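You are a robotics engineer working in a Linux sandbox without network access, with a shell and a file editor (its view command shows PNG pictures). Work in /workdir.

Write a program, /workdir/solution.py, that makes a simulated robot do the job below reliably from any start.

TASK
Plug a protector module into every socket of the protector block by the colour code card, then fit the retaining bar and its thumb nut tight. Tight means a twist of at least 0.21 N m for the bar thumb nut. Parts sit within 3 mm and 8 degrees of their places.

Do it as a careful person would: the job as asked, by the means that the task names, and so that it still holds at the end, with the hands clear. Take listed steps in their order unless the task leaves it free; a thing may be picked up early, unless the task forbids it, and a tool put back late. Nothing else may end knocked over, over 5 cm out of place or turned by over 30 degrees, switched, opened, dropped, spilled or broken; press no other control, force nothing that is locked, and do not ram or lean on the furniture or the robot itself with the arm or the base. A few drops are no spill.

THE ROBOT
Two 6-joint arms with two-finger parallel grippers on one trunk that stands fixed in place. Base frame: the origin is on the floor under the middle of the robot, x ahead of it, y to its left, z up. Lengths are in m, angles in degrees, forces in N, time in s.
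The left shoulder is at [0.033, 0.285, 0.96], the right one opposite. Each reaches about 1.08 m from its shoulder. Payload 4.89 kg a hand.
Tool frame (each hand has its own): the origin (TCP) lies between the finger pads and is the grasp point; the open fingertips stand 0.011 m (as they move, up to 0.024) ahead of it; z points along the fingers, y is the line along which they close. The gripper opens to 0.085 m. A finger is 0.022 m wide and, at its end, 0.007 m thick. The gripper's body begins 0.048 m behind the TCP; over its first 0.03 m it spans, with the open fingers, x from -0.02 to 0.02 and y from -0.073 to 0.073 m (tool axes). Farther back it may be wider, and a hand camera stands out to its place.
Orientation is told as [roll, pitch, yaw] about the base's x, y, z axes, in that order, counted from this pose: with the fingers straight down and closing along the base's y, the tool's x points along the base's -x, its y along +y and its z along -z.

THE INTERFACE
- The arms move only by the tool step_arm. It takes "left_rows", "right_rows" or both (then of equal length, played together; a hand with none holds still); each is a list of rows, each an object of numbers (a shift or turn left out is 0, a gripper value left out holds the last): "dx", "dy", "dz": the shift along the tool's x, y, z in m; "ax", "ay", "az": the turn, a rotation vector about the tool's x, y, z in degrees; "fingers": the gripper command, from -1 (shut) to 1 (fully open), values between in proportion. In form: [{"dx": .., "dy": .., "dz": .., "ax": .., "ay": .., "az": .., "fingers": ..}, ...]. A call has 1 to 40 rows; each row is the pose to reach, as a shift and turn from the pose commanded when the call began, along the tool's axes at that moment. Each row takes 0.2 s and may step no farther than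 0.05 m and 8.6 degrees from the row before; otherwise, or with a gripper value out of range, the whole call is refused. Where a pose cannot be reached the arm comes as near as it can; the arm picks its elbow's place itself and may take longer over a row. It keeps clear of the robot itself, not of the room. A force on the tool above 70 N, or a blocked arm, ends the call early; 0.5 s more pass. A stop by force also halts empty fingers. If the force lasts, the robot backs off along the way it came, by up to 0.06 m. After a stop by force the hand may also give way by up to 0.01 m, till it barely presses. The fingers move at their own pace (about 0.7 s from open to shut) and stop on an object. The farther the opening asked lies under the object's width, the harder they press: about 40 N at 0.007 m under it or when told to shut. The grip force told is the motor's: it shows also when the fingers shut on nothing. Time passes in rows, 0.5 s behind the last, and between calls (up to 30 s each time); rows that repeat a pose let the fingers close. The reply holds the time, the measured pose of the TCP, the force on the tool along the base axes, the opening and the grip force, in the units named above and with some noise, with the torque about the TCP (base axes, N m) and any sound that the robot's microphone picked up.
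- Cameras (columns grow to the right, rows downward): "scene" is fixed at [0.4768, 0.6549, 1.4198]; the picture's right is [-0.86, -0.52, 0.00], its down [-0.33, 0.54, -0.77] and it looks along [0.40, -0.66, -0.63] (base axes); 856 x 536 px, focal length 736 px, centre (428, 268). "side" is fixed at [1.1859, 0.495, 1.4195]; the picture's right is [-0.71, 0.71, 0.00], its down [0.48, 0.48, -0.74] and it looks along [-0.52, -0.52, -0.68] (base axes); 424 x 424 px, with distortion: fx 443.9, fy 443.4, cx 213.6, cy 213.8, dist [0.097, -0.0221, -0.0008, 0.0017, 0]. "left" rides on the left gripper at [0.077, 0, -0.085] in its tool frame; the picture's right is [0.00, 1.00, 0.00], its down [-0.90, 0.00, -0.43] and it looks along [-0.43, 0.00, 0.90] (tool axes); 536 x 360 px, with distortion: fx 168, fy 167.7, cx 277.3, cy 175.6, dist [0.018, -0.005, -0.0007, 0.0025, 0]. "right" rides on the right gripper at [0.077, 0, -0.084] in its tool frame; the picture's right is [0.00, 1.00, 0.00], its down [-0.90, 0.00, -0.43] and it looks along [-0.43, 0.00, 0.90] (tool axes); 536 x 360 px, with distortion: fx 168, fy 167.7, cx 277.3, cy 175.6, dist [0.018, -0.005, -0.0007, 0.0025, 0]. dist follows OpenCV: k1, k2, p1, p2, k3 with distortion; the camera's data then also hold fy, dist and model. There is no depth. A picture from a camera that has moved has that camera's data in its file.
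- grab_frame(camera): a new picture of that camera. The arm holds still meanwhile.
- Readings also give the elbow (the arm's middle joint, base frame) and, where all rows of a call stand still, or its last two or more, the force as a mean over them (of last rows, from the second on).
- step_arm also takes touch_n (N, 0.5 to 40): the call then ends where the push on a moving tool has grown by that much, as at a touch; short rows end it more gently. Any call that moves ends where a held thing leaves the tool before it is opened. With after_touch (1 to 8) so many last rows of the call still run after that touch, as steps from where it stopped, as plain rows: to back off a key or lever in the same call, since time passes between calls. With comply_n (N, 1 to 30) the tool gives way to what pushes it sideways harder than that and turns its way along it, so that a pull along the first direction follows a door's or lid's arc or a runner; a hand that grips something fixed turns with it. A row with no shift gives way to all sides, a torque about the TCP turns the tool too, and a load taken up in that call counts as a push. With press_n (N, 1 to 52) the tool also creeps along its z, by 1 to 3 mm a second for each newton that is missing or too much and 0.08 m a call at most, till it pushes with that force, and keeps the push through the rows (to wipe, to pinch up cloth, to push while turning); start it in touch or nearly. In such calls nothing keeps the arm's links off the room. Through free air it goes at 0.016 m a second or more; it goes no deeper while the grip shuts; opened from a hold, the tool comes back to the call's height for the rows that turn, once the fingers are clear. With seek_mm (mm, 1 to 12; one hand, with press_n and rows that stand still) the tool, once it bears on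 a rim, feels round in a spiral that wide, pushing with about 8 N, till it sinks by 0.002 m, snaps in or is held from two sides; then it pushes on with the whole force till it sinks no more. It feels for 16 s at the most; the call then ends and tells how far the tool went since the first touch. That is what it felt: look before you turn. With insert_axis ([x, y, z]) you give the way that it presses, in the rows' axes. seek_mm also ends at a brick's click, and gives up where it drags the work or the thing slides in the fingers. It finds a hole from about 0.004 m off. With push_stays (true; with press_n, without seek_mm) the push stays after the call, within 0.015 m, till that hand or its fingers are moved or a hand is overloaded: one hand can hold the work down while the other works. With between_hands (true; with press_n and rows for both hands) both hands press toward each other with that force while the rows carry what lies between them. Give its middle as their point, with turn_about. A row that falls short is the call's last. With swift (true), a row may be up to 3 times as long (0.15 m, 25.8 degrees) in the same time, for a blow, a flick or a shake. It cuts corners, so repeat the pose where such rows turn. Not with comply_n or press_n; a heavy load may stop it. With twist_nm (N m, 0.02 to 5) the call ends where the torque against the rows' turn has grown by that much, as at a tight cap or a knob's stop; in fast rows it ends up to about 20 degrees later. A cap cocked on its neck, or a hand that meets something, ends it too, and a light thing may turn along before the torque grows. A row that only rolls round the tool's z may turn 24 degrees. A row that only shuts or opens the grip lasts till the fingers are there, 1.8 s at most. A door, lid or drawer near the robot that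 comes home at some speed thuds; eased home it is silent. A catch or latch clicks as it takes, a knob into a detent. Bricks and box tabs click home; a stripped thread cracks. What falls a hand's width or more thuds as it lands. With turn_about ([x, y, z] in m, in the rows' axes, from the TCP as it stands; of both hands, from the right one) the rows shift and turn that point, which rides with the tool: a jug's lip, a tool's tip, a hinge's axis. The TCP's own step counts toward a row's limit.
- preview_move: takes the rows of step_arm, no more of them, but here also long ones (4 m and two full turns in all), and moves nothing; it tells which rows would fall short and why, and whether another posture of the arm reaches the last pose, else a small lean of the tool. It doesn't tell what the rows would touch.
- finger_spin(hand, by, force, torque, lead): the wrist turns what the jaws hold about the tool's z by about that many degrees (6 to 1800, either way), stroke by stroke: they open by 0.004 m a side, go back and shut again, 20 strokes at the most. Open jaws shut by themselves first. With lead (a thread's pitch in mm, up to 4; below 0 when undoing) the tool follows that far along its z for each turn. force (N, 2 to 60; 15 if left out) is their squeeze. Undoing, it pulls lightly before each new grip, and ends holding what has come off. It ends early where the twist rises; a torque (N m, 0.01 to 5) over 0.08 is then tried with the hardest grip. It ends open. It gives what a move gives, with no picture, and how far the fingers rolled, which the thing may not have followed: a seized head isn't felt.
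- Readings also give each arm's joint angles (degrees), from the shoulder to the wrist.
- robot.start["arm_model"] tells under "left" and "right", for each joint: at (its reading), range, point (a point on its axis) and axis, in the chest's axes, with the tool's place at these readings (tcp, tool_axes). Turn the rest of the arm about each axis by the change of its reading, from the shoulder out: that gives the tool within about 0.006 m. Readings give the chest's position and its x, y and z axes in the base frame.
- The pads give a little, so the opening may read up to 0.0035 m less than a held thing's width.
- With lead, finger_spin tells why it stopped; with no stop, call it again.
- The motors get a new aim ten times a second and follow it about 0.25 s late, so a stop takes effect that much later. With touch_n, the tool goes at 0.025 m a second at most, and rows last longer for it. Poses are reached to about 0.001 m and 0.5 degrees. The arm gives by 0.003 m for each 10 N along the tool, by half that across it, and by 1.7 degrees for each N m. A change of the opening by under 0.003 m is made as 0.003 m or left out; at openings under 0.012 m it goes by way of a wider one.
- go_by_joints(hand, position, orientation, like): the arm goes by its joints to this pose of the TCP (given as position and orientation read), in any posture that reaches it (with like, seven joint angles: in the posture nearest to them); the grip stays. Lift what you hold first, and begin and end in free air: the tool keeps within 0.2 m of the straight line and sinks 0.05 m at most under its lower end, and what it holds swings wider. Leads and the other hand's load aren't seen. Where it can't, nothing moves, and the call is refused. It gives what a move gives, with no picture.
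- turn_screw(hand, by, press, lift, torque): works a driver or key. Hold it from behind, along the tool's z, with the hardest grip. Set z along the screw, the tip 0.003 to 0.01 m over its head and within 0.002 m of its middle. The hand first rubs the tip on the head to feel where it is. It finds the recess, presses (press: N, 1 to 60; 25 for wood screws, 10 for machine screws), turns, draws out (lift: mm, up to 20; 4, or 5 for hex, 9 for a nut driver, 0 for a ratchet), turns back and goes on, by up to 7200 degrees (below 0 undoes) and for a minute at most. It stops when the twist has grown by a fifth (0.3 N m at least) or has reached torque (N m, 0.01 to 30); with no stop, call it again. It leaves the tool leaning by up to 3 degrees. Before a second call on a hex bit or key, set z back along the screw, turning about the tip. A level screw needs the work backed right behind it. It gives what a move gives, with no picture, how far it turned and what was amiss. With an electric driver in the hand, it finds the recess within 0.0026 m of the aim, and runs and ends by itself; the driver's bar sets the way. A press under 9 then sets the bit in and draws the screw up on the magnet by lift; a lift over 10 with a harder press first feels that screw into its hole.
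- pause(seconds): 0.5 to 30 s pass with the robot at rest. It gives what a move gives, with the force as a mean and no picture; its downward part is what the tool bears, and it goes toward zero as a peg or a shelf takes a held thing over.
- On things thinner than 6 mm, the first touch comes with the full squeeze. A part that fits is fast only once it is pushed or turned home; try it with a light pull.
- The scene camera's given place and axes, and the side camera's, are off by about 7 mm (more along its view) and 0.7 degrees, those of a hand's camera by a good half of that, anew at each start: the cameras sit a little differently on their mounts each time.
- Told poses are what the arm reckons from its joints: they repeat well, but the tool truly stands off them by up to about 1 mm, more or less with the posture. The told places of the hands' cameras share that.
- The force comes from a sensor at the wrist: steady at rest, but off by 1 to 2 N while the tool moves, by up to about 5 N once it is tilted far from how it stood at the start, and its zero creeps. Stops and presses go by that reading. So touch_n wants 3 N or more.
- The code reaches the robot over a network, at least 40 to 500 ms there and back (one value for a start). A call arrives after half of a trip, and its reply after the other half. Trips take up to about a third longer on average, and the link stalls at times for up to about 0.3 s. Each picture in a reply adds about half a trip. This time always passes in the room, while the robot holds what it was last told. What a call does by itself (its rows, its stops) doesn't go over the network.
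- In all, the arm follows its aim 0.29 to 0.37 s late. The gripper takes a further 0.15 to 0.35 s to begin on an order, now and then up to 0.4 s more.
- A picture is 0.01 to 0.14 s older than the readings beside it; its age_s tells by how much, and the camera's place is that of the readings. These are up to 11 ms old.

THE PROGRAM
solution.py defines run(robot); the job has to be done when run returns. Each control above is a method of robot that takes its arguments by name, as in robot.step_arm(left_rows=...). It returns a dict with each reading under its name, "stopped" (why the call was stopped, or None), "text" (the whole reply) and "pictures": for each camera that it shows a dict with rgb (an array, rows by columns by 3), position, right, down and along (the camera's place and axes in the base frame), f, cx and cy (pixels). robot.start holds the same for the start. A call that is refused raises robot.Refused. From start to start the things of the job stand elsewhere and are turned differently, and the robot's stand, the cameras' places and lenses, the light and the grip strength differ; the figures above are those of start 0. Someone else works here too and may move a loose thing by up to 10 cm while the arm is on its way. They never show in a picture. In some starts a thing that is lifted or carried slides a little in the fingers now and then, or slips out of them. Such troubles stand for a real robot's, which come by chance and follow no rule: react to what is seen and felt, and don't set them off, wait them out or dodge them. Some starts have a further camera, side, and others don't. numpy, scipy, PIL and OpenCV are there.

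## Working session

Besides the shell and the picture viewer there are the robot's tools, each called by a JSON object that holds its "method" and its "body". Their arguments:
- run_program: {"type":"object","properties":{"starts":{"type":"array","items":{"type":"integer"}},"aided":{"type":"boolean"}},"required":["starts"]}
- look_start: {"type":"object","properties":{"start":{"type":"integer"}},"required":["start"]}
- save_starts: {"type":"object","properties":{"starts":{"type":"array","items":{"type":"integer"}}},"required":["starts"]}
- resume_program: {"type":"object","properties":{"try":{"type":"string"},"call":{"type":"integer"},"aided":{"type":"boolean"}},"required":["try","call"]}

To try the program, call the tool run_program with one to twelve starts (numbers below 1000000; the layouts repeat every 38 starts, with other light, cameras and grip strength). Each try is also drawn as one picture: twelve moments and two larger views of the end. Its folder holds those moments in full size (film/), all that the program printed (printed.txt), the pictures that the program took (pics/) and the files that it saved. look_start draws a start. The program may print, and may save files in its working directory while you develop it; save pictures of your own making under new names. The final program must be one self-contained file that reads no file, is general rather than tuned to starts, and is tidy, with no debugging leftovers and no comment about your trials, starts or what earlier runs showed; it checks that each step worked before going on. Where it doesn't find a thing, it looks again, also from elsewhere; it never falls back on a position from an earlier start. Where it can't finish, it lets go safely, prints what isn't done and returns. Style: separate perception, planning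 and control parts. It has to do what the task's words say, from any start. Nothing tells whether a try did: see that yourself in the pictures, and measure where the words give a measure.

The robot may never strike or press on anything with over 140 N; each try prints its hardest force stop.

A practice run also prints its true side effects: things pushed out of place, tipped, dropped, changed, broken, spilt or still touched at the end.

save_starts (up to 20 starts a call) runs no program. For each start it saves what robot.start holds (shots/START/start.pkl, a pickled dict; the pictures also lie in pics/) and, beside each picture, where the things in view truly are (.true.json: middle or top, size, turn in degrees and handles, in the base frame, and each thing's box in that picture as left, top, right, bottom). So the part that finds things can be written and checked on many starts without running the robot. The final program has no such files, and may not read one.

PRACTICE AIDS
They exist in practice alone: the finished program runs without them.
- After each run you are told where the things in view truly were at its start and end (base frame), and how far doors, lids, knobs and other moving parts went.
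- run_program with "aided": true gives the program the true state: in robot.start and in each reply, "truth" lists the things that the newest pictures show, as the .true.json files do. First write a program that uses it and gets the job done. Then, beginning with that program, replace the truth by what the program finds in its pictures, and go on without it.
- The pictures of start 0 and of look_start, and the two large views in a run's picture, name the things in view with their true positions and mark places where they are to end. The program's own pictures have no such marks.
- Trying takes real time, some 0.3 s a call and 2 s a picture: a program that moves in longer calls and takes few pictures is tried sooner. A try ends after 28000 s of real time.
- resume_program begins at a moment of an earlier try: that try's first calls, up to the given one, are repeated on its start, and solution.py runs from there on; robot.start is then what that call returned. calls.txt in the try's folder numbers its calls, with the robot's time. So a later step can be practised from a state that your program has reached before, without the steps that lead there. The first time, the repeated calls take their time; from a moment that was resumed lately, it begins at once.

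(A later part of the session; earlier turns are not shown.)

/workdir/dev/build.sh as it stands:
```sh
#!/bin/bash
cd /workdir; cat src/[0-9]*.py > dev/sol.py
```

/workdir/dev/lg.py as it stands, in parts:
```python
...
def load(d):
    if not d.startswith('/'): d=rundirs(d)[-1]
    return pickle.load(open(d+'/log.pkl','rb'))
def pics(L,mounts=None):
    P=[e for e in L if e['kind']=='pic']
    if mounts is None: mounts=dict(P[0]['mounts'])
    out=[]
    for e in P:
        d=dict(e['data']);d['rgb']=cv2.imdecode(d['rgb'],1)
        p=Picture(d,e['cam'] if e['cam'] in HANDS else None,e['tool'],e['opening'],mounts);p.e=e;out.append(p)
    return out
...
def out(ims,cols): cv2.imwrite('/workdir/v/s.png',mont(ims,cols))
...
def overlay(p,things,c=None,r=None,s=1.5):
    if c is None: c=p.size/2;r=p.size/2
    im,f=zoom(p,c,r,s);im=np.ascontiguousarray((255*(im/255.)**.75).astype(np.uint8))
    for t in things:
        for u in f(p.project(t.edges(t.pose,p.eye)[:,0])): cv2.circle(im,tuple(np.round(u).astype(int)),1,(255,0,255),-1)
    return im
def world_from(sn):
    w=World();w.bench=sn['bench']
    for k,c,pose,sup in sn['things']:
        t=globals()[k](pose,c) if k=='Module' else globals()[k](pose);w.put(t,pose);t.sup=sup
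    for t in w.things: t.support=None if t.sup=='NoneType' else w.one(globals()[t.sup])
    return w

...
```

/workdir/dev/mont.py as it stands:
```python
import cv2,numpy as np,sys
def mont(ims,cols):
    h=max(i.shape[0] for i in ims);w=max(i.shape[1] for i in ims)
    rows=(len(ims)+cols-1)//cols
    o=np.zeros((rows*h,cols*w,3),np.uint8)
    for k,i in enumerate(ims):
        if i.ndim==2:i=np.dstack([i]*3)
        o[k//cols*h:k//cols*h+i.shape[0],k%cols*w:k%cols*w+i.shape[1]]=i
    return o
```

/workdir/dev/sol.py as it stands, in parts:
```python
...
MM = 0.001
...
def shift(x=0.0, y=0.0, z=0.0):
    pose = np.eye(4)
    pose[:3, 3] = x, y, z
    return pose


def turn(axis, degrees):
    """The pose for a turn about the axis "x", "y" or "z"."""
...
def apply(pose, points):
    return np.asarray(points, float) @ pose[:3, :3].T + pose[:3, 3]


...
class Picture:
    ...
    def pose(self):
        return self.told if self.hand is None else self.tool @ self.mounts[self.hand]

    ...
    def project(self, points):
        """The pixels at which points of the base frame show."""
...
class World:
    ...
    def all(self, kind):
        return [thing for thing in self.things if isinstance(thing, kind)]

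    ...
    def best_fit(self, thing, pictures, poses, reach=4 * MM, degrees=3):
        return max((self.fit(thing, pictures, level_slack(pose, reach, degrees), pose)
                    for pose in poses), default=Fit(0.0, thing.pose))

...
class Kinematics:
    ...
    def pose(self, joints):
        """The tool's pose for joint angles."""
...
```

```bash
cd /workdir; cat src/25_things.py
```

```text
# ---- The things of the job ----

class Thing:
    """Something on the bench. It may sit on a support, and then moves with that."""

    name, solid = "thing", Boxes()
    colour, coloured = None, Boxes()  # the colour by which it stands out, and the part that has it
    symmetries = np.array([np.eye(4), turn("z", 180)])
    sure = 0.6  # the score of a fit from which on the thing counts as seen

    def __init__(self, pose):
        self.pose, self.support = pose, None
        self.fast = False  # whether it has snapped into its seat

    @property
    def place(self):
        return self.pose[:3, 3]

    def shape(self):
        return self.solid.at(self.pose)

    def offset(self, pose):
        """How far the thing is from a pose, at its worst corner and by its nearest like pose."""
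        corners = self.solid.at(pose).corners()
        return min(norm(self.solid.at(like).corners() - corners, axis=2).max()
                   for like in self.pose @ self.symmetries)

    def edges(self, pose, eye):
        """The edges that the thing shows at a pose to an eye."""
        return silhouette(self.solid, pose, eye, "any")

    def sightings(self, world, pictures, around):
        """Pairs of a fit and a support for this thing, about a pose on the bench."""
        return []

    def shoves(self, length):
        """Ways to push the thing that far: the point pushed, the direction and the pose after."""
        middle = self.shape().corners().mean((0, 1))
        for bearing in range(0, 360, 15):
            way = turn("z", bearing)[:3, 0]
            yield middle, way, raised(self.pose, length, way)

    def astray(self):
        """Whether the thing is farther from where it was found than it may be left."""
        return False


class Block(Thing):
    """Twelve sockets, each labelled with a service, and three posts for the bar."""

    name, solid = "protector block", BLOCK
    marks = np.concatenate([
        rectangle(*np.divide(BLOCK_FACE, MM), "any", 4),
        placed(rectangle(3.2, 7, "black"),
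               *(socket @ shift(x * MM) for socket in SOCKETS for x in (-4.5, 4.5)))])

    def edges(self, pose, eye):
        return placed(self.marks, pose)

    def sightings(self, world, pictures, around):
        top = raised(around, BLOCK_HEIGHT) @ turn("z", yaw_of(self.pose))
        found = find_flat(pictures, block_pattern, top, 0.55, range(-60, 61, 3), 2 * MM, 6)
        yield world.best_fit(self, pictures, [pose for _, pose in found]), None

    def read(self, pictures):
        """The service printed at each socket; None unless all are clear."""
        words = [read_service(pictures, self.pose @ shift(*np.array(label_places(socket)[1]) * MM),
                              29.6, BLOCK_POSTS.at(self.pose)) for socket in SOCKETS]
        return words if all(words) else None


class Card(Thing):
    """Tells the colour of module for each service."""

    name, solid, sure = "colour code card", CARD, 0.52
    marks = np.concatenate([
        rectangle(*np.divide(CARD_SIZE, MM), "any", 8),
        placed(rectangle(27, 22, "black", 4), *(shift(x * MM, y * MM) for x, y in SWATCHES))])

    def edges(self, pose, eye):
        return placed(self.marks, pose @ CARD_FACE)

    def sightings(self, world, pictures, around):
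        """The card is taken to face the robot more or less."""
        facing = np.degrees(np.arctan2(around[1, 3], around[0, 3])) - 90
        planes = [around @ turn("z", facing + yaw) @ shift(y=depth) @ CARD_FACE
                  for yaw in range(-48, 49, 8) for depth in np.arange(0.02, 0.26, 0.02)]
        for picture in pictures:
            _, face = max((find_flat([picture], card_pattern, plane, (0.8, 0.15), [0], 3 * MM)[0]
                           for plane in planes), key=lambda found: found[0])
            middle = picture.on_level(picture.project(face[:3, 3]), world.bench + CARD_FACE[2, 3])
            pose = level(*middle[:2], world.bench, yaw_of(face))
            yield world.fit(self, pictures, level_slack(pose, 12 * MM, 8), pose), None

    def read(self, pictures):
        """The colour printed beside each service; None unless all are clear."""
        face = self.pose @ CARD_FACE
        code = {read_service(pictures, face @ shift((x + 51.5) * MM, y * MM), 65):
                colour_at(pictures, apply(face, np.array([[x, y, 0]]) * MM)) for x, y in SWATCHES}
        return code if set(code) == set(SERVICES) and set(code.values()) == set(COLOURS) else None


class Holder(Thing):
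    """Has the modules in its pockets; its top also serves as a shelf."""

    name, solid = "module holder", HOLDER
    marks = np.concatenate([
        rectangle(170, 124, "any", 8),
        placed(rectangle(22, 18, "any", 3), *(shift(*pocket[:2, 3]) for pocket in POCKETS))])

    def edges(self, pose, eye):
        return placed(self.marks, pose)

    def sightings(self, world, pictures, around):
        top = raised(around, HOLDER_HEIGHT) @ turn("z", yaw_of(self.pose))
        found = find_flat(pictures, holder_pattern, top, 0.85, range(-88, 92, 4), 2 * MM, 8,
                          world.shapes(world.group(self)))
        yield world.best_fit(self, pictures, [pose for _, pose in found]), None


class Bar(Thing):
    """A flat bar with a hole for each of the block's posts."""

    name, solid, colour = "retaining bar", BAR, "hole"
    marks = np.concatenate([
        rectangle(250, 28, "any", 6), placed(circle(8, "black"), *POSTS),
        placed(edge((125, -13, 0), (125, 13, 0), (1, 0, 0), "any"), *Thing.symmetries)])

    def edges(self, pose, eye):
        return placed(self.marks, pose @ BAR_TOP)

    def sightings(self, world, pictures, around):
        """The bar is taken to lie level wherever that fits about as well as any other way."""
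        for rest in world.all(Rest):
            rest.locate(world, pictures)
        free = self.by_holes(world, pictures, around)
        flat = world.best_fit(self, pictures, [
            level(*free.pose[:2, 3], world.bench + height, yaw_of(free.pose))
            for height in (0, REST_HEIGHT, HOLDER_HEIGHT)
            if abs(free.pose[2, 3] - world.bench - height) < 3.5 * MM])
        yield flat if flat.score > free.score - 0.08 else free, None

    def by_holes(self, world, pictures, around):
        """The best fit for a bar that lies anyhow, from any two of its holes."""
        holes, poses = world.volume(self, pictures, around[:3, 3], 0.44, 2.5 * MM).spots(1.5), []
        for first, second in itertools.permutations(holes, 2):
            way = unit(second - first)
            poses += [shift(*first) @ frame(np.cross(UP, way), UP - way[2] * way) @ shift(ahead)
                      @ turn("x", roll) @ inv(BAR_TOP)
                      for ahead in (0, POST_PITCH) for roll in range(-75, 76, 25)
                      if abs(norm(second - first) - POST_PITCH - ahead) < 4 * MM]
        return max((world.free_fit(self, pictures, pose) for pose in poses),
                   default=Fit(0.0, self.pose))

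    def shoves(self, length):
        """The bar slides lengthwise or broadside; pushed at one end, it swings about the other."""
        for pose in self.pose @ self.symmetries:
            along, across = pose[:3, 0], pose[:3, 1]
            yield apply(pose, -120 * MM * X), along, raised(self.pose, length, along)
            yield self.place, across, raised(self.pose, length, across)
            saddle, lever = pose @ shift(-77 * MM), 185 * MM
            for side in (1, -1):
                swing = saddle @ turn("z", side * np.degrees(length / lever)) @ inv(saddle)
                yield apply(saddle, lever * X), side * across, swing @ self.pose


class Rest(Thing):
    """Lies hidden under the waiting bar and slides with it."""

    name, solid = "bar's rest", REST

    def __init__(self, pose):
        super().__init__(pose)
        self.home = pose

    def edges(self, pose, eye):
        return np.zeros((0, 4, 3))

    def locate(self, world, pictures):
        """Measures the rest afresh, if it lies open to view."""
        def outline(pose, picture):
            return silhouette(REST, pose, picture.eye, "brass")

        poses = [self.pose @ level(x * MM, y * MM, 0, yaw)
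                 for x in (-12, 12) for y in (-20, 0, 20) for yaw in (-12, 0, 12)]
        found = max(fit(pictures, outline, pose, level_slack(pose, 12 * MM, 7),
                        world.shapes([self])) for pose in poses)
        if found.score > 0.45:
            world.put(self, found.pose)

    def astray(self):
        turned = min(angle(like, self.home) for like in self.pose @ self.symmetries)
        return distance(self.pose, self.home) > 35 * MM or turned > 20


class Nut(Thing):
    """Goes on the stud of the block's middle post."""

    name, solid, colour, coloured, sure = "thumb nut", NUT, "brass", NUT, 0.45
    symmetries = np.array([turn("z", yaw) for yaw in range(0, 360, 15)])

    def edges(self, pose, eye):
        return np.concatenate([silhouette(NUT, pose, eye, "brass"),
                               placed(circle(5, "black"), pose, pose @ NUT_TOP)])

    def sightings(self, world, pictures, around):
        for ground, span, support in world.grounds(around):
            poses = [shift(*spot[:2], ground[2, 3]) @ lie
                     for spot in dark_spots(pictures, raised(ground, 22 * MM), span, world.shapes())
                     if any(colour_at([p], spot + Boxes.SIGNS * 4 * MM) == "brass"
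                            for p in pictures)
                     for lie in (ON_FOOT, ON_HEAD)]
            yield world.best_fit(self, pictures, poses, 10 * MM, 0), support


class Module(Thing):
    """Stands in a pocket of the holder or lies loose; it fits a socket either way round."""

    solid, coloured = MODULE, MODULE_CASE
    core = np.array([(x, 0, z) for x in (-5, 0, 5) for z in (11, 17, 24, 31)]) * MM

    def __init__(self, pose, colour):
        super().__init__(pose)
        self.colour, self.name = colour, f"{colour} module"

    def edges(self, pose, eye):
        return np.concatenate([silhouette(MODULE_CASE, pose, eye, self.colour),
                               silhouette(MODULE_PINS, pose, eye, "brass", MODULE)])

    def sightings(self, world, pictures, around):
        holder, others = world.one(Holder), union(module.shape() for module in world.all(Module))
        for pose in holder.pose @ POCKETS if holder else ():
            if (MODULE.at(pose).gap(others) > 0
                    and colour_at(pictures, apply(pose, self.core), others) == self.colour):
                yield world.fit(self, pictures, level_slack(pose, MM, 0), pose), holder
        known = world.shapes()
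        for ground, span, support in world.grounds(around):
            spots = dark_spots(pictures, raised(ground, 12 * MM), span, known)
            for spot in sorted(spots, key=lambda spot: norm(spot - self.place)):
                if colour_at(pictures, spot + Boxes.SIGNS * 2 * MM, known) == self.colour:
                    yield self.lying(world, pictures, spot, ground[2, 3]), support

    def lying(self, world, pictures, spot, height):
        """The best fit for a module that lies about a spot, on ground of that height."""
        known = world.shapes()
        nearest = sorted((p for p in pictures if p.shows(spot[None], known)[0]),
                         key=lambda p: norm(p.eye - spot))

        def best(fits):
            return max((found for found in fits if MODULE.at(found.pose).gap(known) > -3.5 * MM),
                       default=Fit(0.0, self.pose))

        rough = best(world.fit(self, nearest[:3], slack(13 * MM, 16, shift(*spot)),
                               level(*spot[:2], height, yaw) @ ON_FACE)
                     for yaw in range(0, 360, 30))
        if rough.score < 0.25:
            return rough
        foot = rough.pose @ inv(ON_FACE)
        return best(world.fit(self, nearest[:5], slack(8 * MM, 12, foot), foot @ flip @ lie)
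                    for flip in self.symmetries for lie in (ON_FACE, ON_EDGE))


class World:
    """What is known of the bench: its height, the things on it, and the thing in a hand."""

    def __init__(self):
        self.bench = BENCH_HEIGHT
        self.things = []
        self.missing = []  # things to be looked for, each about its last pose
        self.absent = []  # things that were looked for in vain
        self.hold = None  # the step by which a hand holds a thing
        self.seen = np.zeros((0, 3))  # points of the bench where things of the job have been

    def all(self, kind):
        return [thing for thing in self.things if isinstance(thing, kind)]

    def one(self, kind):
        return next(iter(self.all(kind)), None)

    def group(self, thing):
        """A thing and all that rides on it."""
        return [thing] + [other for other in self.things if other.support is thing]

    def move(self, thing, pose):
        change = pose @ inv(thing.pose)
        for member in self.group(thing):
            member.pose = change @ member.pose

    def put(self, thing, pose, support=None):
        self.forget(thing)
        self.move(thing, pose)
        thing.support = support
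        self.things.append(thing)
        self.seen = np.r_[self.seen, thing.shape().corners().reshape(-1, 3)]

    def forget(self, thing):
        self.things = [other for other in self.things if other is not thing]
        self.missing = [other for other in self.missing if other is not thing]
        self.absent = [other for other in self.absent if other is not thing]

    def lose(self, thing):
        self.forget(thing)
        self.missing.append(thing)
        thing.fast = False

    def lift(self, hold):
        self.hold, hold.thing.fast = hold, False
        self.forget(hold.thing)
        for member in self.group(hold.thing):
            member.support = None

    def strays(self):
        """The loose modules that lie on the block or against it."""
        block = union(block.shape() for block in self.all(Block))
        return [module for module in self.all(Module)
                if not module.fast and module.shape().gap(block) < 3 * MM]

    def inset(self, point):
        """How far a point lies inside the part of the bench where things have been."""
        outline = cv2.convexHull(self.seen[:, :2].astype(np.float32))
        return cv2.pointPolygonTest(outline, tuple(map(float, point[:2])), True)

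    def shapes(self, ignore=()):
        return union(thing.shape() for thing in self.things if thing not in ignore)

    def obstacles(self, floor, ignore=()):
        """The known things, a floor that high on the bench, and the clutter beyond the work."""
        solid = box(6000, 6000, (-100, floor / MM))
        if len(self.seen):
            right, (far, left, _) = self.seen[:, 1].min() / MM - 130, self.seen.max(0) / MM + 100
            tall = (0, TALL_CLUTTER / MM)
            solid += (box((far, 3000), 6000, tall) + box(6000, (left, 3000), tall)
                      + box(6000, (-3000, right), tall))
        return self.shapes(ignore) + solid.at(shift(z=self.bench))

    def grounds(self, around):
        """The level squares where a small thing may lie: middle, span and whose top it is."""
        return [(around, 0.5, None)] + [(thing.pose, 0.24, thing)
                                        for thing in self.all((Holder, Block))]

    def fit(self, thing, pictures, freedom, pose=None):
        """Fits a thing, together with what rides on it, from its own or another pose."""
        group = self.group(thing)
        seats = [(member, inv(thing.pose) @ member.pose) for member in group]
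        body = union(member.solid.at(seat) for member, seat in seats).grown(-0.4 * MM)

        def outline(at, picture):
            rows = np.concatenate([member.edges(at @ seat, picture.eye) for member, seat in seats])
            return rows[body.at(at).hit(picture.eye, rows[:, 0] - picture.eye) > 0.995]

        return fit(pictures, outline, thing.pose if pose is None else pose, freedom,
                   self.shapes(group))

    def best_fit(self, thing, pictures, poses, reach=4 * MM, degrees=3):
        return max((self.fit(thing, pictures, level_slack(pose, reach, degrees), pose)
                    for pose in poses), default=Fit(0.0, thing.pose))

    def free_fit(self, thing, pictures, pose):
        """Fits a thing with freedom in all directions; sinking into others counts against it."""
        corners = thing.solid.corners()
        reaches = [3 * MM] * 3 + [0.2] + [min(0.2, 0.012 / np.ptp(corners[..., 0]))] * 2
        for order in ((0, 1, 2, 3, 4, 5), (2, 4, 5, 0, 1, 3)):
            middle = pose @ shift(*corners.mean((0, 1)))
            found = self.fit(thing, pictures, [(middle, np.diag(reaches)[k]) for k in order], pose)
            pose = found.pose
        others = self.obstacles(0, [thing.support, *self.group(thing)])
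        found.score += 25 * min(0, thing.solid.at(pose).gap(others) + MM)
        return found

    def volume(self, thing, pictures, point, span, step):
        """Where the pictures show the colour of a missing thing, about a point."""
        alike = union(other.shape() for other in self.things if other.colour == thing.colour)
        return Volume(pictures, thing.colour, shift(*point[:2], self.bench), span, step,
                      self.shapes(), alike)

    def make_out(self, thing, pictures, spot, count=12):
        """The best fit for a missing thing about a spot, in any attitude."""
        volume = self.volume(thing, pictures, spot, 0.12, 2 * MM)
        spot = min(volume.spots(), key=lambda other: norm(other - spot), default=spot)
        best = max(self.free_fit(thing, pictures, pose)
                   for pose in volume.poses(thing.coloured, spot, count))
        return max(best, self.free_fit(thing, pictures, best.pose))

    def under(self, pose):
        """The thing that would support something at a pose; None for the bench."""
        return next((base for base in self.all((Block, Holder))
                     if base.shape().hit(pose[:3, 3], -UP) < np.inf), None)

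    def recognise(self, pictures, point):
        """Puts in place each missing thing that the pictures show about a point."""
        unseen = set()
        for thing in list(self.missing):
            if thing.name not in unseen:
                sightings = thing.sightings(self, pictures, shift(*point[:2], self.bench))
                if not any(self.accept(thing, *sighting) for sighting in sightings):
                    unseen.add(thing.name)

    def accept(self, thing, found, support):
        """Puts a missing thing at a fitted pose if that is convincing; tells whether it is."""
        whole = len(thing.edges(found.pose, found.pose[:3, 3] + (0.05, 0.05, 0.2)))
        others = self.shapes([support, *self.group(thing)])
        convincing = (found.score > thing.sure and found.count > 1.2 * whole
                      and thing.solid.at(found.pose).gap(others) > -6 * MM)
        if convincing:
            self.put(thing, found.pose, support)
        return convincing
```

```bash
cd /workdir; cat src/62_mover.py; cat src/15_parts.py
```

```text
class Mover:
    """Takes the hands from pose to pose, and minds what they hold."""

    def __init__(self, rig, planner):
        self.rig, self.planner, self.world = rig, planner, planner.world

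    def load(self, hand):
        hold = self.world.hold
        return hold.thing.solid.at(inv(hold.grasp.tool)) if hold and hold.hand == hand else Boxes()

    def solid(self, hand, opening=None):
        return hand_solid(round(opening or self.rig.opening(hand), 3)) + self.load(hand)

    def travel(self, hand, goal, opening=None, alone=True):
        """Goes to a pose by a clear way. Unless they are to meet, the other hand makes room."""
        other = OTHER[hand]
        if alone:
            self.park(other)
        path = self.planner.path(hand, self.rig.pose(hand), goal, self.solid(hand, opening),
                                 self.solid(other).at(self.rig.pose(other)))
        if distance(self.rig.pose(hand), path[0]) > 0.02 and opening is not None:
            self.glide(hand, path[:1])
        self.glide(hand, path, opening=opening)

    def glide(self, hand, path, speed=0.22, opening=None):
        stopped = self.rig.follow(hand, path, speed, opening)
        self.check_hold()
        if stopped or distance(self.rig.pose(hand), path[-1]) > 8 * MM:
            raise Trouble(f"the {hand} hand did not get through ({stopped or 'it fell short'})")

    def feel(self, hand, goal, **how):
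        touched = self.rig.feel(hand, goal, **how)
        self.check_hold()
        return touched

    def withdraw(self, hand, way=UP, length=0.045):
        self.glide(hand, [raised(self.rig.pose(hand), length, way)], speed=0.07)

    def park(self, hand):
        if distance(self.rig.pose(hand), self.planner.rest(hand)) > 0.02:
            self.travel(hand, self.planner.rest(hand), alone=False)

    def check_hold(self):
        """Keeps track of the held thing, and notices if it has left the fingers."""
        hold = self.world.hold
        if not hold:
            return
        hold.thing.pose = self.rig.pose(hold.hand) @ inv(hold.grasp.tool)
        if ("left the tool" in (self.rig.reading["stopped"] or "")
                or self.rig.opening(hold.hand) < hold.grasp.width - 3.5 * MM):
            self.world.hold = None
            self.world.lose(hold.thing)
            self.rig.grip(hold.hand, hold.grasp.width + 6 * MM)
            raise Trouble(f"the {hold.thing.name} slipped out of the {hold.hand} hand")


class Lookout:
    """Moves the hand cameras about to find things and to keep the world up to date."""

    def __init__(self, mover):
        self.mover, self.rig = mover, mover.rig
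        self.planner, self.world = mover.planner, mover.world

    def picture(self, hand):
        picture = self.rig.picture(hand)
        picture.load = self.mover.load(hand).grown(2 * MM).at(picture.tool)
        return picture

    def view(self, point, hands=HANDS, opening=FULLY_OPEN, **how):
        """A picture of a point by the best placed hand, in a list; empty if none gets there."""
        if self.world.hold:
            hands, opening = [self.world.hold.hand], None
        views = []
        for hand in hands:
            cost, pose = self.planner.view(hand, self.rig.joints(hand),
                                           self.mover.solid(hand, opening), point, **how)
            if pose is not None:
                views.append((cost + 50 * distance(pose, self.rig.pose(hand)), hand, pose))
        if not views:
            return []
        _, hand, pose = min(views)
        self.mover.travel(hand, pose, opening)
        return [self.picture(hand)]

    def circle(self, point, count=5, reach=0.17):
        """Pictures of a point from all round."""
        return sum((self.view(point, reach=reach, side=leaning(bearing, 35)[:3, 2])
                    for bearing in 180 + np.arange(count) * 360 / count), [])

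    def sight_block(self, hand, guesses):
        """Looks at guessed poses of the block, then all over the bench, till it is in mid view."""
        height, told = self.world.bench + BLOCK_HEIGHT, self.rig.told_mounts[hand]
        for guess in [*guesses, *(shift(x, y, height) for x in (0.8, 0.6) for y in (0.2, -0.1))]:
            for lean in (0, -0.3, 0.3):
                pictures = self.view(guess[:3, 3], [hand], side=(lean, 0, 1), yaw=0)
                if not pictures:
                    break
                mount_from_fingers(pictures, told)
                _, pose = find_block(pictures[0], shift(*guess[:3, 3]), 0.6)
                if len(socket_marks(pictures[0], pose, 3 * MM)) >= 3:
                    if distance(pose, guess) < 0.04:
                        return pose, pictures
                    guess = pose
        raise Trouble("the protector block was not found")

    def study_block(self, hand, guesses):
        """Measures the block and the hand's camera mount from several sides."""
        told, outward = self.rig.told_mounts[hand], self.planner.arms[hand].mirror
        for _ in range(4):
            pose, pictures = self.sight_block(hand, guesses)
            for opening, side, yaw in ((0.04, (0, -0.2, 1), 95), (0.025, (-0.7, 0, 1), 0),
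                                       (FULLY_OPEN, (0, 0.4, 1), -95)):
                pictures += self.view(pose[:3, 3], [hand], opening, side=outward * side,
                                      yaw=outward[1] * yaw)
            mount_from_fingers(pictures, told)
            pose, sound = calibrate(pictures, told, pose)
            if len(sound) >= 3 and pictures[-1] in sound:
                return pose, sound
            guesses = [pose]
        raise Trouble("the protector block could not be measured")

    def read(self, thing, face, pictures, hands=HANDS):
        """What is printed on a thing's face; more pictures are taken till that is clear."""
        for yaw in (0, 90, -90, 45, -45, 135, -135):
            if reading := thing.read(pictures):
                return reading
            side = turn("z", yaw / 4)[:3, :3] @ face[:3, 2] + UP - 0.3 * X
            pictures = pictures + self.view(face[:3, 3], hands, side=side, yaw=yaw)
        raise Trouble(f"the {thing.name} could not be read")

    def search(self):
        """Looks for each missing thing, and gives up on those that it cannot find."""
        world = self.world
        while world.missing:
            thing = world.missing[0]
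            self.seek(thing)
            if thing in world.missing:
                world.forget(thing)
                world.absent.append(thing)

    def seek(self, thing):
        """Looks in widening rings about where a thing was, till it is found."""
        world, pictures, studied = self.world, [], []
        middle = np.r_[thing.place[:2], world.bench + 0.02]
        points = [middle + radius * turn("z", 360 * k / count)[:3, 1]
                  for radius, count in ((0.08, 4), (0.19, 6), (0.32, 8)) for k in range(count)]
        for point in points[:4] + [point for point in points[4:] if world.inset(point) > -0.2]:
            picture = self.view(point, reach=0.21)
            pictures += picture
            if picture and len(pictures) >= 4:
                focus = middle if len(pictures) == 4 else point
                pictures.sort(key=lambda picture: norm(picture.eye - focus))
                if isinstance(thing, (Module, Nut)) and len(studied) < 8:
                    self.study(thing, pictures[:4], focus, studied)
                world.recognise(pictures[:4], focus)
                if thing in world.missing and thing.support:
                    world.accept(thing, world.best_fit(thing, pictures[:4], [thing.pose]),
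                                 thing.support)
            if thing not in world.missing:
                return

    def study(self, thing, pictures, focus, studied):
        """Has a close look from all round at the likeliest lumps of a small thing's colour."""
        world = self.world
        spots = [spot for spot in world.volume(thing, pictures, focus, 0.36, 4 * MM).spots()
                 if world.inset(spot) > -0.15 and all(norm(spot - old) > 0.02 for old in studied)]
        spots.sort(key=lambda spot: norm(spot - thing.place)
                   - world.make_out(thing, pictures, spot, count=5).score)
        for spot in spots[:2]:
            studied.append(spot)
            if close_ups := self.circle(spot):
                found = world.make_out(thing, close_ups, spot)
                note("studied", thing, found, len(spots))
                if world.accept(thing, found, world.under(found.pose)):
                    return

    def confirm(self, thing, picture):
        """Measures a thing afresh from close by, and notices if it has gone from its place."""
        for part in filter(None, (thing.support, thing)):
            near, wide = (functools.partial(self.world.best_fit, part, [picture], [part.pose],
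                                            reach * MM, degrees)
                          for reach, degrees in ((4, 4), (12, 12)))
            found = near()
            if found.score < part.sure + 0.1 < (shifted := wide()).score:
                found = shifted
            note("confirm", part, found)
            if found.score < part.sure - 0.1:
                self.world.lose(part)
                raise Trouble(f"the {part.name} is not where it was")
            self.world.move(part, found.pose)

    def inspect(self, things):
        """Looks at the block from two sides, and notices if one of the things is not seated."""
        world, block = self.world, self.world.one(Block)
        pictures = sum((self.view(apply(block.pose, (side * 0.04, 0, 0.03)), reach=0.16,
                                  side=UP - 0.4 * X + 0.5 * side * block.pose[:3, 0])
                        for side in (-1, 1)), [])
        for picture in pictures:
            self.confirm(block, picture)
        for thing in things:
            found = world.free_fit(thing, pictures, thing.pose)
            note("inspected", thing, found, round(thing.offset(found.pose) / MM, 1))
            if (found.score < thing.sure - 0.05 or thing.offset(found.pose) > 7 * MM
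                    or found.pose[2, 3] > thing.place[2] + 2.5 * MM):
                world.lose(thing)
                raise Trouble(f"the {thing.name} does not look seated")

    def confirm_hold(self, picture, felt=False):
        """Measures how the held thing has slid between the pads; tells whether that is plain.

        One picture tells little along its line of sight, so the thing is taken to have slid
        across that line, or more nearly on a level if its height has just been felt.
        """
        hold, bare, tool = self.world.hold, copy.copy(picture), picture.tool
        bare.load, pads = Boxes(), apply(tool, (0, 0, fingertip(hold.grasp.width)))
        slide = np.cross(unit(pads - picture.eye) - felt * UP, tool[:3, 1])
        plane = shift(*pads) @ frame(slide, tool[:3, 1])
        moves = shift(y=6 * MM), turn("z", 6), shift(x=(0.3 if felt else 1) * MM), turn("x", 0.5)
        found = self.world.fit(hold.thing, [bare], [(plane, motion_of(move)) for move in moves])
        note("held", hold.thing, found)
        plain = found.score > hold.thing.sure - 0.1
        if plain:
            hold.thing.pose, hold.grasp.tool = found.pose, inv(found.pose) @ tool
        return plain


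# ---- The parts, each in its own frame ----

BENCH_HEIGHT = 0.74  # nominal; measured again together with the block
LOW_CLUTTER = 62 * MM  # how high small things may stand on the part of the bench that was seen
TALL_CLUTTER = 110 * MM  # the same for the rest of it

# Block: the origin is the middle of its top face, x runs along the rows of sockets.
BLOCK_HEIGHT = 24 * MM
BLOCK_FACE = (214 * MM, 106 * MM)
SOCKETS = [shift((column - 2.5) * 34 * MM, row * 19 * MM)
           for row in (1, -1) for column in range(6)]
POST_PITCH = 116 * MM
POSTS = [shift(k * POST_PITCH) for k in (-1, 0, 1)]
BLOCK_POSTS = union((box(11, 11, (-20, 21)) + box(5, 5, (21, top))).at(post)
                    for post, top in zip(POSTS, (32, 36, 32)))
BLOCK = box(250, 120, (-24, -20)) + box(214, 106, (-20, 0)) + BLOCK_POSTS

# Card: the origin is on the bench under the middle of its leaning face.
CARD_FACE = shift(z=51 * MM) @ turn("x", 55)
CARD_SIZE = (220 * MM, 120 * MM)
CARD = box(220, 120, (-3, 0)).at(CARD_FACE) + box(220, (0, 36), (0, 48))

# Module: the origin is between the pins, under the body; z points to the handle.
MODULE_CASE = box(20, 16, (0, 20)) + box(18, 7, (20, 38))
MODULE_PINS = pair(box((3.4, 5.6), 4, (-9, 0)))
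MODULE = MODULE_CASE + MODULE_PINS
ON_FACE = shift(z=8 * MM) @ turn("x", -90) @ shift(z=-16 * MM)
ON_EDGE = raised(ON_FACE, 2 * MM) @ turn("z", 90)
ON_PINS = shift(z=9 * MM)

# Holder: the origin is the middle of its top face.
HOLDER_HEIGHT = 20 * MM
HOLDER = box(170, 124, (-20, 0))
POCKETS = [shift((column - 1.5) * 42 * MM, row * 42 * MM, -6 * MM)
           for row in (1, 0, -1) for column in range(4)]

# Bar: the origin is the middle of its underside. It waits on a wooden rest.
BAR = box(250, 28, (0, 6))
BAR_TOP = shift(z=6 * MM)
REST_HEIGHT = 10 * MM
REST = pair(box((75, 85), 40, (-10, 0))) + box(150, 12, (-10, -8))

# Thumb nut: the origin is the middle of its foot.
NUT = drum(14, (0, 14)) + drum(26.6, (14, 25))
NUT_TOP = shift(z=25 * MM)
ON_FOOT = np.eye(4)
ON_HEAD = NUT_TOP @ turn("x", 180)
ON_RIM = shift(z=13.6 * MM) @ turn("x", -90) @ shift(z=-19.5 * MM)

# The tool frame when the fingers point straight down.
DOWN = turn("y", 180)
FULLY_OPEN = 0.085


def fingertip(opening):
    """How far the fingertips stand ahead of the TCP; they swing on a parallel linkage."""
    return 0.05715 * np.sqrt(1 - (opening / 0.1143 - 0.096) ** 2) - 0.0328


@functools.lru_cache
def finger_solid(opening):
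    inner, tip = opening / 2 / MM, fingertip(opening) / MM
    return pair(box(22, (inner, inner + 7.5), (tip - 38, tip))
                + box(22, (inner, inner + 13.3), (tip - 38, tip - 5.7)))


@functools.lru_cache
def palm_solid(opening):
    """The gripper's body and the linkage that carries the fingers."""
    inner, tip = opening / 2 / MM, fingertip(opening) / MM
    knuckle = box(28, (inner, inner + 31), (tip - 52, tip - 33))
    link = box(39, (-7, 32), (-4, 60)).at(
        shift(0, 13 * MM, -79 * MM) @ turn("x", -np.degrees(np.arcsin(opening / 0.1143 - 0.096))))
    crank = box(22, (20, 70), (-88, -47))
    return pair(knuckle + link + crank) + box(76, 86, (-150, -72))


@functools.lru_cache
def hand_solid(opening):
    """The whole hand; all but the fingers is made larger, to keep it well clear."""
    camera = box((40, 106), 36, (-128, -75))
    wrist = box((-62, -30), 40, (-135, -72)) + box(86, 86, (-300, -150))
    return finger_solid(opening) + (palm_solid(opening) + camera + wrist).grown(3 * MM)
```

```bash
cd /workdir; cat dev/lg.py; ls runs | tail -15; grep -n "green" runs/022_start8/out.txt | head -60
```

```text
import pickle,glob,sys,time
sys.path.insert(0,'/workdir/dev')
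from sol import *
from mont import mont
np.set_printoptions(suppress=True,precision=3,linewidth=200)
def rundirs(pat): return sorted(glob.glob(f'/workdir/runs/{pat}'),key=lambda d:(d.split('/')[-1][:3],int(d.split('start')[-1].split('_')[0])))
def load(d):
    if not d.startswith('/'): d=rundirs(d)[-1]
    return pickle.load(open(d+'/log.pkl','rb'))
def pics(L,mounts=None):
    P=[e for e in L if e['kind']=='pic']
    if mounts is None: mounts=dict(P[0]['mounts'])
    out=[]
    for e in P:
        d=dict(e['data']);d['rgb']=cv2.imdecode(d['rgb'],1)
        p=Picture(d,e['cam'] if e['cam'] in HANDS else None,e['tool'],e['opening'],mounts);p.e=e;out.append(p)
    return out
def named(truth,n): return [t for t in truth if n in t['name']]
def zoom(p,c,r,s):
    M=np.array([[s,0,-(c[0]-r[0])*s],[0,s,-(c[1]-r[1])*s]],float)
    return cv2.warpAffine(np.clip(p.rgb[...,::-1],0,255).astype(np.uint8),M,(int(2*r[0]*s),int(2*r[1]*s)),flags=cv2.INTER_CUBIC),(lambda uv:(np.asarray(uv)-(np.array(c)-r))*s)
def wire(im,f,p,B,col=(0,255,255)):
    for C in B.corners():
        for i in range(8):
            for b in(1,2,4):
                if not i&b:
                    uv=f(p.project(np.linspace(C[i],C[i|b],6)));cv2.polylines(im,[np.round(uv*16).astype(np.int32)],False,col,1,cv2.LINE_AA,4)
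def out(ims,cols): cv2.imwrite('/workdir/v/s.png',mont(ims,cols))
def true_mount(Q,B):
    h=Q[0].hand;M=Q[0].mounts;told=M[h].copy()
    for slack in (9,3):
        marks=[socket_marks(p,B,slack*MM) for p in Q]
        V=[(p,*map(np.array,zip(*m))) for p,m in zip(Q,marks) if len(m)>=3]
        def f(v):
            M[h]=told@motion(v[:6]);return np.r_[np.concatenate([p.project(apply(B,a)+v[6:])-b for p,a,b in V]).ravel()/.3,v[6:]/.0005]
        r=least_squares(f,np.zeros(9),x_scale=.005,loss='soft_l1');e=f(r.x)
    return r.x*1000,np.median(abs(e))*.3,len(e)//2
def grid(im,step,every=10):
    H,W=im.shape[:2];im=np.ascontiguousarray(np.clip(im,0,255).astype(np.uint8))
    for x in range(-200,201,every):
        for y in range(-200,201,every):
            cv2.circle(im,(int(round((W-1)/2+x*MM/step)),int(round((H-1)/2-y*MM/step))),2 if x%50==0 and y%50==0 else 1,(0,0,255),-1)
    return im
def overlay(p,things,c=None,r=None,s=1.5):
    if c is None: c=p.size/2;r=p.size/2
    im,f=zoom(p,c,r,s);im=np.ascontiguousarray((255*(im/255.)**.75).astype(np.uint8))
    for t in things:
        for u in f(p.project(t.edges(t.pose,p.eye)[:,0])): cv2.circle(im,tuple(np.round(u).astype(int)),1,(255,0,255),-1)
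    return im
def world_from(sn):
    w=World();w.bench=sn['bench']
    for k,c,pose,sup in sn['things']:
        t=globals()[k](pose,c) if k=='Module' else globals()[k](pose);w.put(t,pose);t.sup=sup
    for t in w.things: t.support=None if t.sup=='NoneType' else w.one(globals()[t.sup])
    return w

def topview(w,c=None,k=1400,size=(700,700)):
    H=w.one(Holder).place if c is None else c;im=np.full((*size,3),255,np.uint8)
    f=lambda p:np.round(np.c_[size[1]/2-(p[:,1]-H[1])*k,size[0]/2-(p[:,0]-H[0])*k]*16).astype(np.int32)
    for t in w.things:
        for C in t.shape().corners():
            cv2.polylines(im,[cv2.convexHull(f(C))],True,(0,0,255) if isinstance(t,Module) and t.support is None else (0,120,200) if isinstance(t,Rest) else (0,0,0),1,cv2.LINE_AA,4)
    return im,f

import json,os
def raw_pics(run,ref):
    "pictures of an unlogged run, with the mounts of a logged run of the same start"
    L=load(ref);st=L[0]['start'];M=dict([e for e in L if e['kind']=='pic'][-1]['mounts'])
    class R: start=st
    told=Rig(R).told_mounts;P=[]
    grabs=[l.split() for l in open(rundirs(run)[-1]+'/calls.txt') if 'grab_frame' in l]
    F=[f for f in sorted(glob.glob(rundirs(run)[-1]+'/pics/*.json')) if not os.path.basename(f).startswith('000') and 'true' not in f]
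    for f,g in zip(F,grabs):
        d=json.load(open(f));d['rgb']=cv2.imread(f[:-4]+'png')[...,::-1];h=f[:-5].split('_')[-1]
        p=Picture(d,h,Picture(d).told@inv(told[h]),FULLY_OPEN,M);p.n=int(g[0]);p.t=float(g[1]);P.append(p)
    return L,M,P
021_start33
021_start34
021_start37
022_start12
022_start2
022_start20
022_start21
022_start28
022_start3
022_start32
022_start35
022_start36
022_start5
022_start8
022_start9
48: #114 t251 route green module [ 0.77 -0.21  0.75] R:handle>S5
50:   #116 t259 confirm green module 0.71/43 moved [-0.1  0.2  0.   0.   0.  -0.9] err(-0.8 -0.1 0.1 -0.8° tilt 0)
51:   #119 t265 closed in green module -0.4
52:   #120 t266 took green module -0.2 err(-0.8 -0.1 -0.9 0.2° tilt 0)
53: #121 t268 route green module [ 0.77 -0.21  0.8 ]>S5
55:   #123 t271 held green module 0.69/20 moved [ 0.3 -0.   0.2 -0.  -0.5  0. ] err(-0.0 -0.1 -0.4 0.0° tilt 0)
56:   #125 t278 sunk green module -0.4 snap (0, 0) err(-0.2 0.1 -1.3 0.1° tilt 1)
84: #172 t378 route green module [ 0.77 -0.17  0.75] R:handle+10>S9
86:   #174 t381 confirm green module 0.72/41 moved [-1.   0.1  0.   0.   0.  -1.1] err(-0.6 0.5 0.1 -1.0° tilt 0)
87:   #180 t392 closed in green module 0.3
88:   #181 t394 took green module 0.1 err(-0.6 0.5 -0.9 1.0° tilt 0)
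89: #182 t396 route green module [ 0.77 -0.17  0.8 ]>S9
90:INJECT green module handle [ 0.04 -0.17  0.05] 7
92:Trying again: the green module slipped out of the right hand.
119: #328 t851 route green module [ 0.85 -0.14  0.75] R:tab>shelf R:edges+10 L:handle+10>S9
120:   #330 t888 confirm green module 0.79/60 moved [-0.2  0.  -2.1 -0.  -1.5  0. ] err(9.3 -4.4 -4.4 2.1° tilt 71)
121:   #332 t893 closed in green module -0.6
122:   #333 t894 took green module 1.1 err(9.3 -3.4 -4.4 1.1° tilt 71)
123: #334 t896 route green module [ 0.85 -0.15  0.79]>shelf R:edges+10 L:handle+10>S9
125:   #338 t913 sunk green module 0.1  (0, 0) err(-1.0 -10.2 -4.4 -0.1° tilt 72)
126: #340 t916 route green module [ 0.71 -0.21  0.77] R:edges+10 L:handle+10>S9
128:   #342 t920 confirm green module 0.58/78 moved [-0.1  0.   3.3 -0.   0.6  0. ] err(-0.4 -7.3 -0.4 0.8° tilt 90)
129:   #345 t926 closed in green module 0.4
130:   #346 t927 took green module 0.1 err(0.6 -6.3 -0.4 -1.2° tilt 91)
131: #347 t929 route green module [ 0.71 -0.2   0.81] L:handle+10>S9
132:   #353 t941 closed in green module 4.4
133:   #354 t942 took green module 9.1 err(1.0 -5.8 -4.6 -0.7° tilt 130)
134:Trying again: the left hand missed the green module.
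135: #356 t946 route green module [ 0.75 -0.03  0.83] L:handle+10>S9
136:   #363 t961 closed in green module 4.2
137:   #364 t963 took green module 9.1 err(0.9 -5.7 -5.2 -0.8° tilt 130)
138:Trying again: the left hand missed the green module.
139: #366 t966 route green module [ 0.75 -0.02  0.83] L:handle+10>S9
140:   #373 t988 closed in green module 4.9
141:   #374 t989 took green module 9.1 err(0.4 -4.8 -5.5 0.2° tilt 130)
142:Trying again: the left hand missed the green module.
143: #376 t992 route green module [ 0.75 -0.02  0.83] L:handle+10>S9
144:   #383 t1018 closed in green module 5.3
145:   #384 t1019 took green module 9.1 err(0.8 -5.0 -4.9 0.3° tilt 130)
146:Trying again: the left hand missed the green module.
147: #386 t1022 route green module [ 0.75 -0.02  0.83]>shelf L:edges+10 R:handle+10>S9
149:   #392 t1046 sunk green module 0.3  (0, 0) err(-0.4 -6.2 -0.1 0.2° tilt 91)
150: #394 t1050 route green module [ 0.71 -0.12  0.77] L:edges+10 R:handle+10>S9
152:   #397 t1063 confirm green module 0.60/81 moved [-0.   0.  -0.2 -0.   0.6  0. ] err(0.2 -6.8 -0.4 0.6° tilt 90)
153:   #400 t1069 closed in green module 0.2
154:   #401 t1071 took green module 0.1 err(0.2 -6.8 -0.4 0.6° tilt 90)
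155: #402 t1072 route green module [ 0.71 -0.12  0.81] R:handle+10>S9
156:   #408 t1088 closed in green module 4.8
157:   #409 t1090 took green module 9.1 err(1.1 6.4 -5.0 0.5° tilt 129)
158:Trying again: the right hand missed the green module.
159: #411 t1094 route green module [ 0.75 -0.02  0.83] R:handle+10>S9
160:   #418 t1112 closed in green module 4.8
161:   #419 t1113 took green module 9.1 err(1.0 6.6 -5.3 0.5° tilt 129)
162:Trying again: the right hand missed the green module.
163: #421 t1116 route green module [ 0.75 -0.02  0.83] R:handle+10>S9
164:   #428 t1138 closed in green module 4.5
165:   #429 t1139 took green module 9.1 err(0.9 6.5 -5.0 0.5° tilt 129)
166:Trying again: the right hand missed the green module.
167: #431 t1142 route green module [ 0.75 -0.02  0.83] R:handle+10>S9
168:   #438 t1166 closed in green module 5.6
```

```bash
cd /workdir; sed -n 90,130p runs/022_start8/out.txt | cut -c1-200; cat dev/logger.py
```

```text
INJECT green module handle [ 0.04 -0.17  0.05] 7
   #183 rm>place>arrive>travel>glide>follow>play the held thing left the tool {}
Trying again: the green module slipped out of the right hand.
 #192 t410 route red module [ 0.73 -0.17  0.75] R:handle+10>S4
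   #194 t414 confirm module holder 0.88/286 moved [-0.2  0.1  0.   0.   0.   0.1] err(-0.6 -0.2 -0.4 0.2° tilt 0)
   #194 t414 confirm red module 0.83/41 moved [-0.7  0.4  0.   0.   0.   1.1] err(-0.4 0.2 0.1 1.3° tilt 0)
   #198 t421 closed in red module -1.0
   #199 t427 took red module -0.2 err(-0.4 0.2 -0.9 0.3° tilt 0)
 #200 t429 route red module [ 0.73 -0.17  0.8 ]>S4
   #202 t432 confirm protector block 0.80/330 moved [-0.8  0.7  0.   0.   0.   0.1] err(-0.2 -0.5 -0.4 0.2° tilt 0)
   #202 t432 held red module 0.00/0 moved [ 0.  0.  0.  0. -0. -0.] err(-0.5 -0.0 -0.5 0.3° tilt 0)
   #205 t440 sunk red module -0.6 snap (0, 0) err(-0.3 -0.0 -0.5 0.3° tilt 0)
 #207 t444 route black module [ 0.62 -0.    0.75] R:edges+10 L:handle+10>S3
   #209 t450 confirm black module 0.63/78 moved [ 0.2 -0.   0.1  0.   0.1 -0. ] err(-1.0 -0.3 -0.7 0.3° tilt 90)
   #212 t456 closed in black module -0.5
   #213 t458 took black module 0.1 err(-1.0 -0.3 -0.7 0.3° tilt 90)
 #214 t460 route black module [ 0.62 -0.    0.79] L:handle+10>S3
INJECT black module edges [-0.08 -0.1   0.07] 8
   #215 rform>hand_over>travel>glide>follow>play the held thing left the tool {'heard': 'thud'}
   #216 d_over>travel>glide>check_hold>grip>play None {'heard': 'thud'}
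Trying again: the black module slipped out of the right hand.
   #234 t492 studied black module 0.32/250 moved [  20.8 -104.4 -131.   -86.4  -71.   -47.1] err(-4.2 -0.3 16.0 0.2° tilt 0) 3
   #244 t510 studied black module 0.23/140 moved [  -8.8 -133.  -125.   -18.   -11.4  -82.9] err(-34.2 -3.2 -27.1 79.2° tilt 0) 3
   #262 t596 studied black module 0.37/185 moved [ 77.2 -73.   26.9   9.3 -71.8  20. ] err(-1.6 -31.7 -27.1 1.3° tilt 0) 2
   #272 t614 studied black module 0.32/356 moved [ 31.2 -40.6 117.3 -28.2  14.4 -34. ] err(1.4 7.5 11.9 1.8° tilt 90) 2
   #284 t661 studied black module 0.47/273 moved [ 308.4  -68.4   58.4    3.7 -122.4  -78.1] err(109.3 38.4 8.8 -59.3° tilt 71) 9
   #294 t676 studied black module 0.42/280 moved [290.6 -42.3  44.4  53.3  28.8  -3.8] err(104.9 40.9 12.6 -57.9° tilt 71) 9
   #307 t730 studied black module 0.24/252 moved [  -0.5 -145.8 -179.3 -111.8   87.8  -80.5] err(3.9 33.8 -23.8 -30.0° tilt 0) 6
   #317 t746 studied black module 0.39/364 moved [294.  -95.5 -19.1 -85.8  60.4 -85.4] err(137.5 22.5 -0.2 -83.3° tilt 90) 6
 #328 t851 route green module [ 0.85 -0.14  0.75] R:tab>shelf R:edges+10 L:handle+10>S9
   #330 t888 confirm green module 0.79/60 moved [-0.2  0.  -2.1 -0.  -1.5  0. ] err(9.3 -4.4 -4.4 2.1° tilt 71)
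   #332 t893 closed in green module -0.6
   #333 t894 took green module 1.1 err(9.3 -3.4 -4.4 1.1° tilt 71)
 #334 t896 route green module [ 0.85 -0.15  0.79]>shelf R:edges+10 L:handle+10>S9
   #336 t908 confirm module holder 0.87/310 moved [-0.5  0.2  0.   0.   0.   0.1] err(-0.4 0.3 -0.4 0.3° tilt 0)
   #338 t913 sunk green module 0.1  (0, 0) err(-1.0 -10.2 -4.4 -0.1° tilt 72)
 #340 t916 route green module [ 0.71 -0.21  0.77] R:edges+10 L:handle+10>S9
   #342 t920 confirm module holder 0.79/444 moved [ 0.4 -0.1  0.   0.   0.  -0.1] err(-0.5 -0.1 -0.4 0.2° tilt 0)
   #342 t920 confirm green module 0.58/78 moved [-0.1  0.   3.3 -0.   0.6  0. ] err(-0.4 -7.3 -0.4 0.8° tilt 90)
   #345 t926 closed in green module 0.4
   #346 t927 took green module 0.1 err(0.6 -6.3 -0.4 -1.2° tilt 91)

# ---- development logging ----
import sys as _sys, pickle as _pk, time as _time, traceback as _tb
np.set_printoptions(suppress=True,precision=2,linewidth=200)
_LOG=[];_STATE={'truth':None,'n':0}
_call0,_init0=Rig.call,Job.__init__
def _where(): return '>'.join(f.name for f in _tb.extract_stack()[:-2] if f.filename.endswith('solution.py') and not f.name.startswith(('_','<','run')))
def _snap():
    w=_STATE['job'].world;d=lambda t:(type(t).__name__,getattr(t,'colour',None),t.pose.copy(),type(t.support).__name__)
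    h=w.hold
    return dict(bench=w.bench,things=[d(t) for t in w.things],missing=[d(t) for t in w.missing],hold=h and (d(h.thing),h.hand,h.grasp.style,h.grasp.tool.copy(),h.grasp.width))
def _call(self,control,**kw):
    t=_time.time();s=_call0(self,control,**kw);r=self.reading
    if r.get('truth'):_STATE['truth']=r['truth']
    _STATE['n']+=1
    _LOG.append(dict(n=_STATE['n'],kind='call',control=control,kw={k:(v if not k.endswith('_rows') else (len(v),v[-1])) for k,v in kw.items()},where=_where(),real=_time.time()-t,read={k:v for k,v in r.items() if k not in('pictures','text')}))
    odd={k:v for k,v in r.items() if 'reach' in k or k=='heard' and v!='snap'}
    if odd or s and 'as much as was asked' not in s: print('   #%d'%_STATE['n'],_where()[-40:],s,odd)
    return s
def _frame(self,camera):
    r=self.robot.grab_frame(camera=camera);_STATE['n']+=1
    if r.get('truth'):_STATE['truth']=r['truth']
    _STATE['data']=r['pictures'][camera];return _STATE['data']
def _pic(self,camera):
    t=_time.time();p=Picture(_frame(self,camera),camera,self.pose(camera),self.opening(camera),self.mounts);d=dict(_STATE['data']);d['rgb']=cv2.imencode('.png',d['rgb'])[1]
    _LOG.append(dict(n=_STATE['n'],kind='pic',cam=camera,data=d,tool=p.tool,opening=p.opening,mounts=dict(self.mounts),truth=_STATE['truth'],where=_where(),time=self.reading['time'],real=_time.time()-t,world=_snap()))
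    return p
def _init(self,robot): _STATE['job']=self;_init0(self,robot)
Rig.call,Rig.picture,Job.__init__=_call,_pic,_init
_TRUE=dict(Block=('protector block',.006),Card=('card',.05),Holder=('holder',-.01),Bar=('retaining bar',.003),Nut=('nut',.0125),Module=('protector module',.0145))
def _err(thing,pose):
    n,z=_TRUE.get(type(thing).__name__,('?',0));q=apply(pose,(0,0,z));T=[t for t in _STATE['truth'] or () if n in t['name']]
    if not T: return ''
    t=min(T,key=lambda t:norm(t['centre']-q));return 'err(%.1f %.1f %.1f %.1f° tilt %s)'%(*((q-t['centre'])*1000),(yaw_of(pose)-t['yaw']+90)%180-90,t['tilt'])
def _desc(st):
    t=st.grasp.tool;til=np.degrees(np.arcsin(st.grasp.up@t[:3,0]));rol=np.degrees(np.arcsin(st.grasp.up@t[:3,1]))
    if st.seat: return '>'+('S%d'%(SOCKET_SEATS.index(st.seat)+1) if st.seat in SOCKET_SEATS else 'block' if st.seat.support is Block else 'P' if st.seat.depth else 'shelf')
    return ' %s:%s%s%s'%(st.hand[0].upper(),st.grasp.style,'%+.0f'%til if abs(til)>1 else '','r%.0f'%rol if abs(rol)>1 else '')
def note(what,*a):
    j=_STATE['job'];o=[]
    if what=='route': o=[a[0] and '%s %s%s'%(a[0][0].thing.name,a[0][0].thing.place.round(3),''.join(map(_desc,a[0])))]
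    elif what=='traceback': o=[_tb.format_exc()]
    elif what=='labels': o=[''.join(s[0] for s in a[0])]
    elif what=='surveyed': o=['bench %.4f'%j.world.bench,*['\n      %s %s'%(t.name,_err(t,t.pose)) for t in j.world.things if t.support is None],'absent',[t.name for t in j.world.absent]]
    else:
        for v in a: o.append(v.name if isinstance(v,Thing) else '%.2f/%d moved %s %s'%(v.score,v.count,(motion_of(inv(a[0].pose)@v.pose)*[1e3,1e3,1e3,57.3,57.3,57.3]).round(1),_err(a[0],v.pose)) if isinstance(v,Fit) else v)
        if what in('sunk','took','spun'): o.append(_err(a[0],a[0].pose))
    print('' if what=='route' else '  ','#%d t%.0f'%(_STATE['n'],j.rig.reading['time']),what,*o)
_run0=run
def run(robot):
    out=_sys.stdout;_sys.stdout=open('out.txt','w',buffering=1);t=_time.time();_STATE['truth']=robot.start.get('truth')
    _LOG.append(dict(n=0,kind='start',start=robot.start))
    try:_run0(robot)
    except Exception: _tb.print_exc(file=_sys.stdout)
    finally:
        print('real',round(_time.time()-t),'cpu',round(_time.process_time()));_pk.dump(_LOG,open('log.pkl','wb'));_sys.stdout=out
```

```bash
cd /workdir/dev; ./build.sh; cat > fl.py <<'E'
from lg import *
L=load('022_start8');M=dict([e for e in L if e['kind']=='pic'][-1]['mounts']);P=pics(L,M)
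ims=[]
for p in P:
    if p.e['n'] in (330,342,397):
        w=world_from(p.e['world'])
        m=[t for t in w.all(Module) if t.colour=='green' and abs(t.pose[2,2])<.7][0]
        a=w.best_fit(m,[p],[m.pose],4*MM,4)
        c=shift(*apply(m.pose,(0,0,17*MM)));fl=c@turn('z',180)@inv(c)@m.pose
        b=w.best_fit(m,[p],[fl],6*MM,4)
        print(p.e['n'],a.score,a.count,b.score,b.count)
        for f in (a,b):
            m.pose=f.pose;ims.append(overlay(p,[m],p.project(c[:3,3]),(50,40),4))
out(ims,2)
E
python3 fl.py
```

```text
330 0.7851522919685433 60 0.8155089058821618 64
342 0.565700189907666 78 0.6062071362594809 81
397 0.5922505566773011 81 0.6923908016783947 79
```

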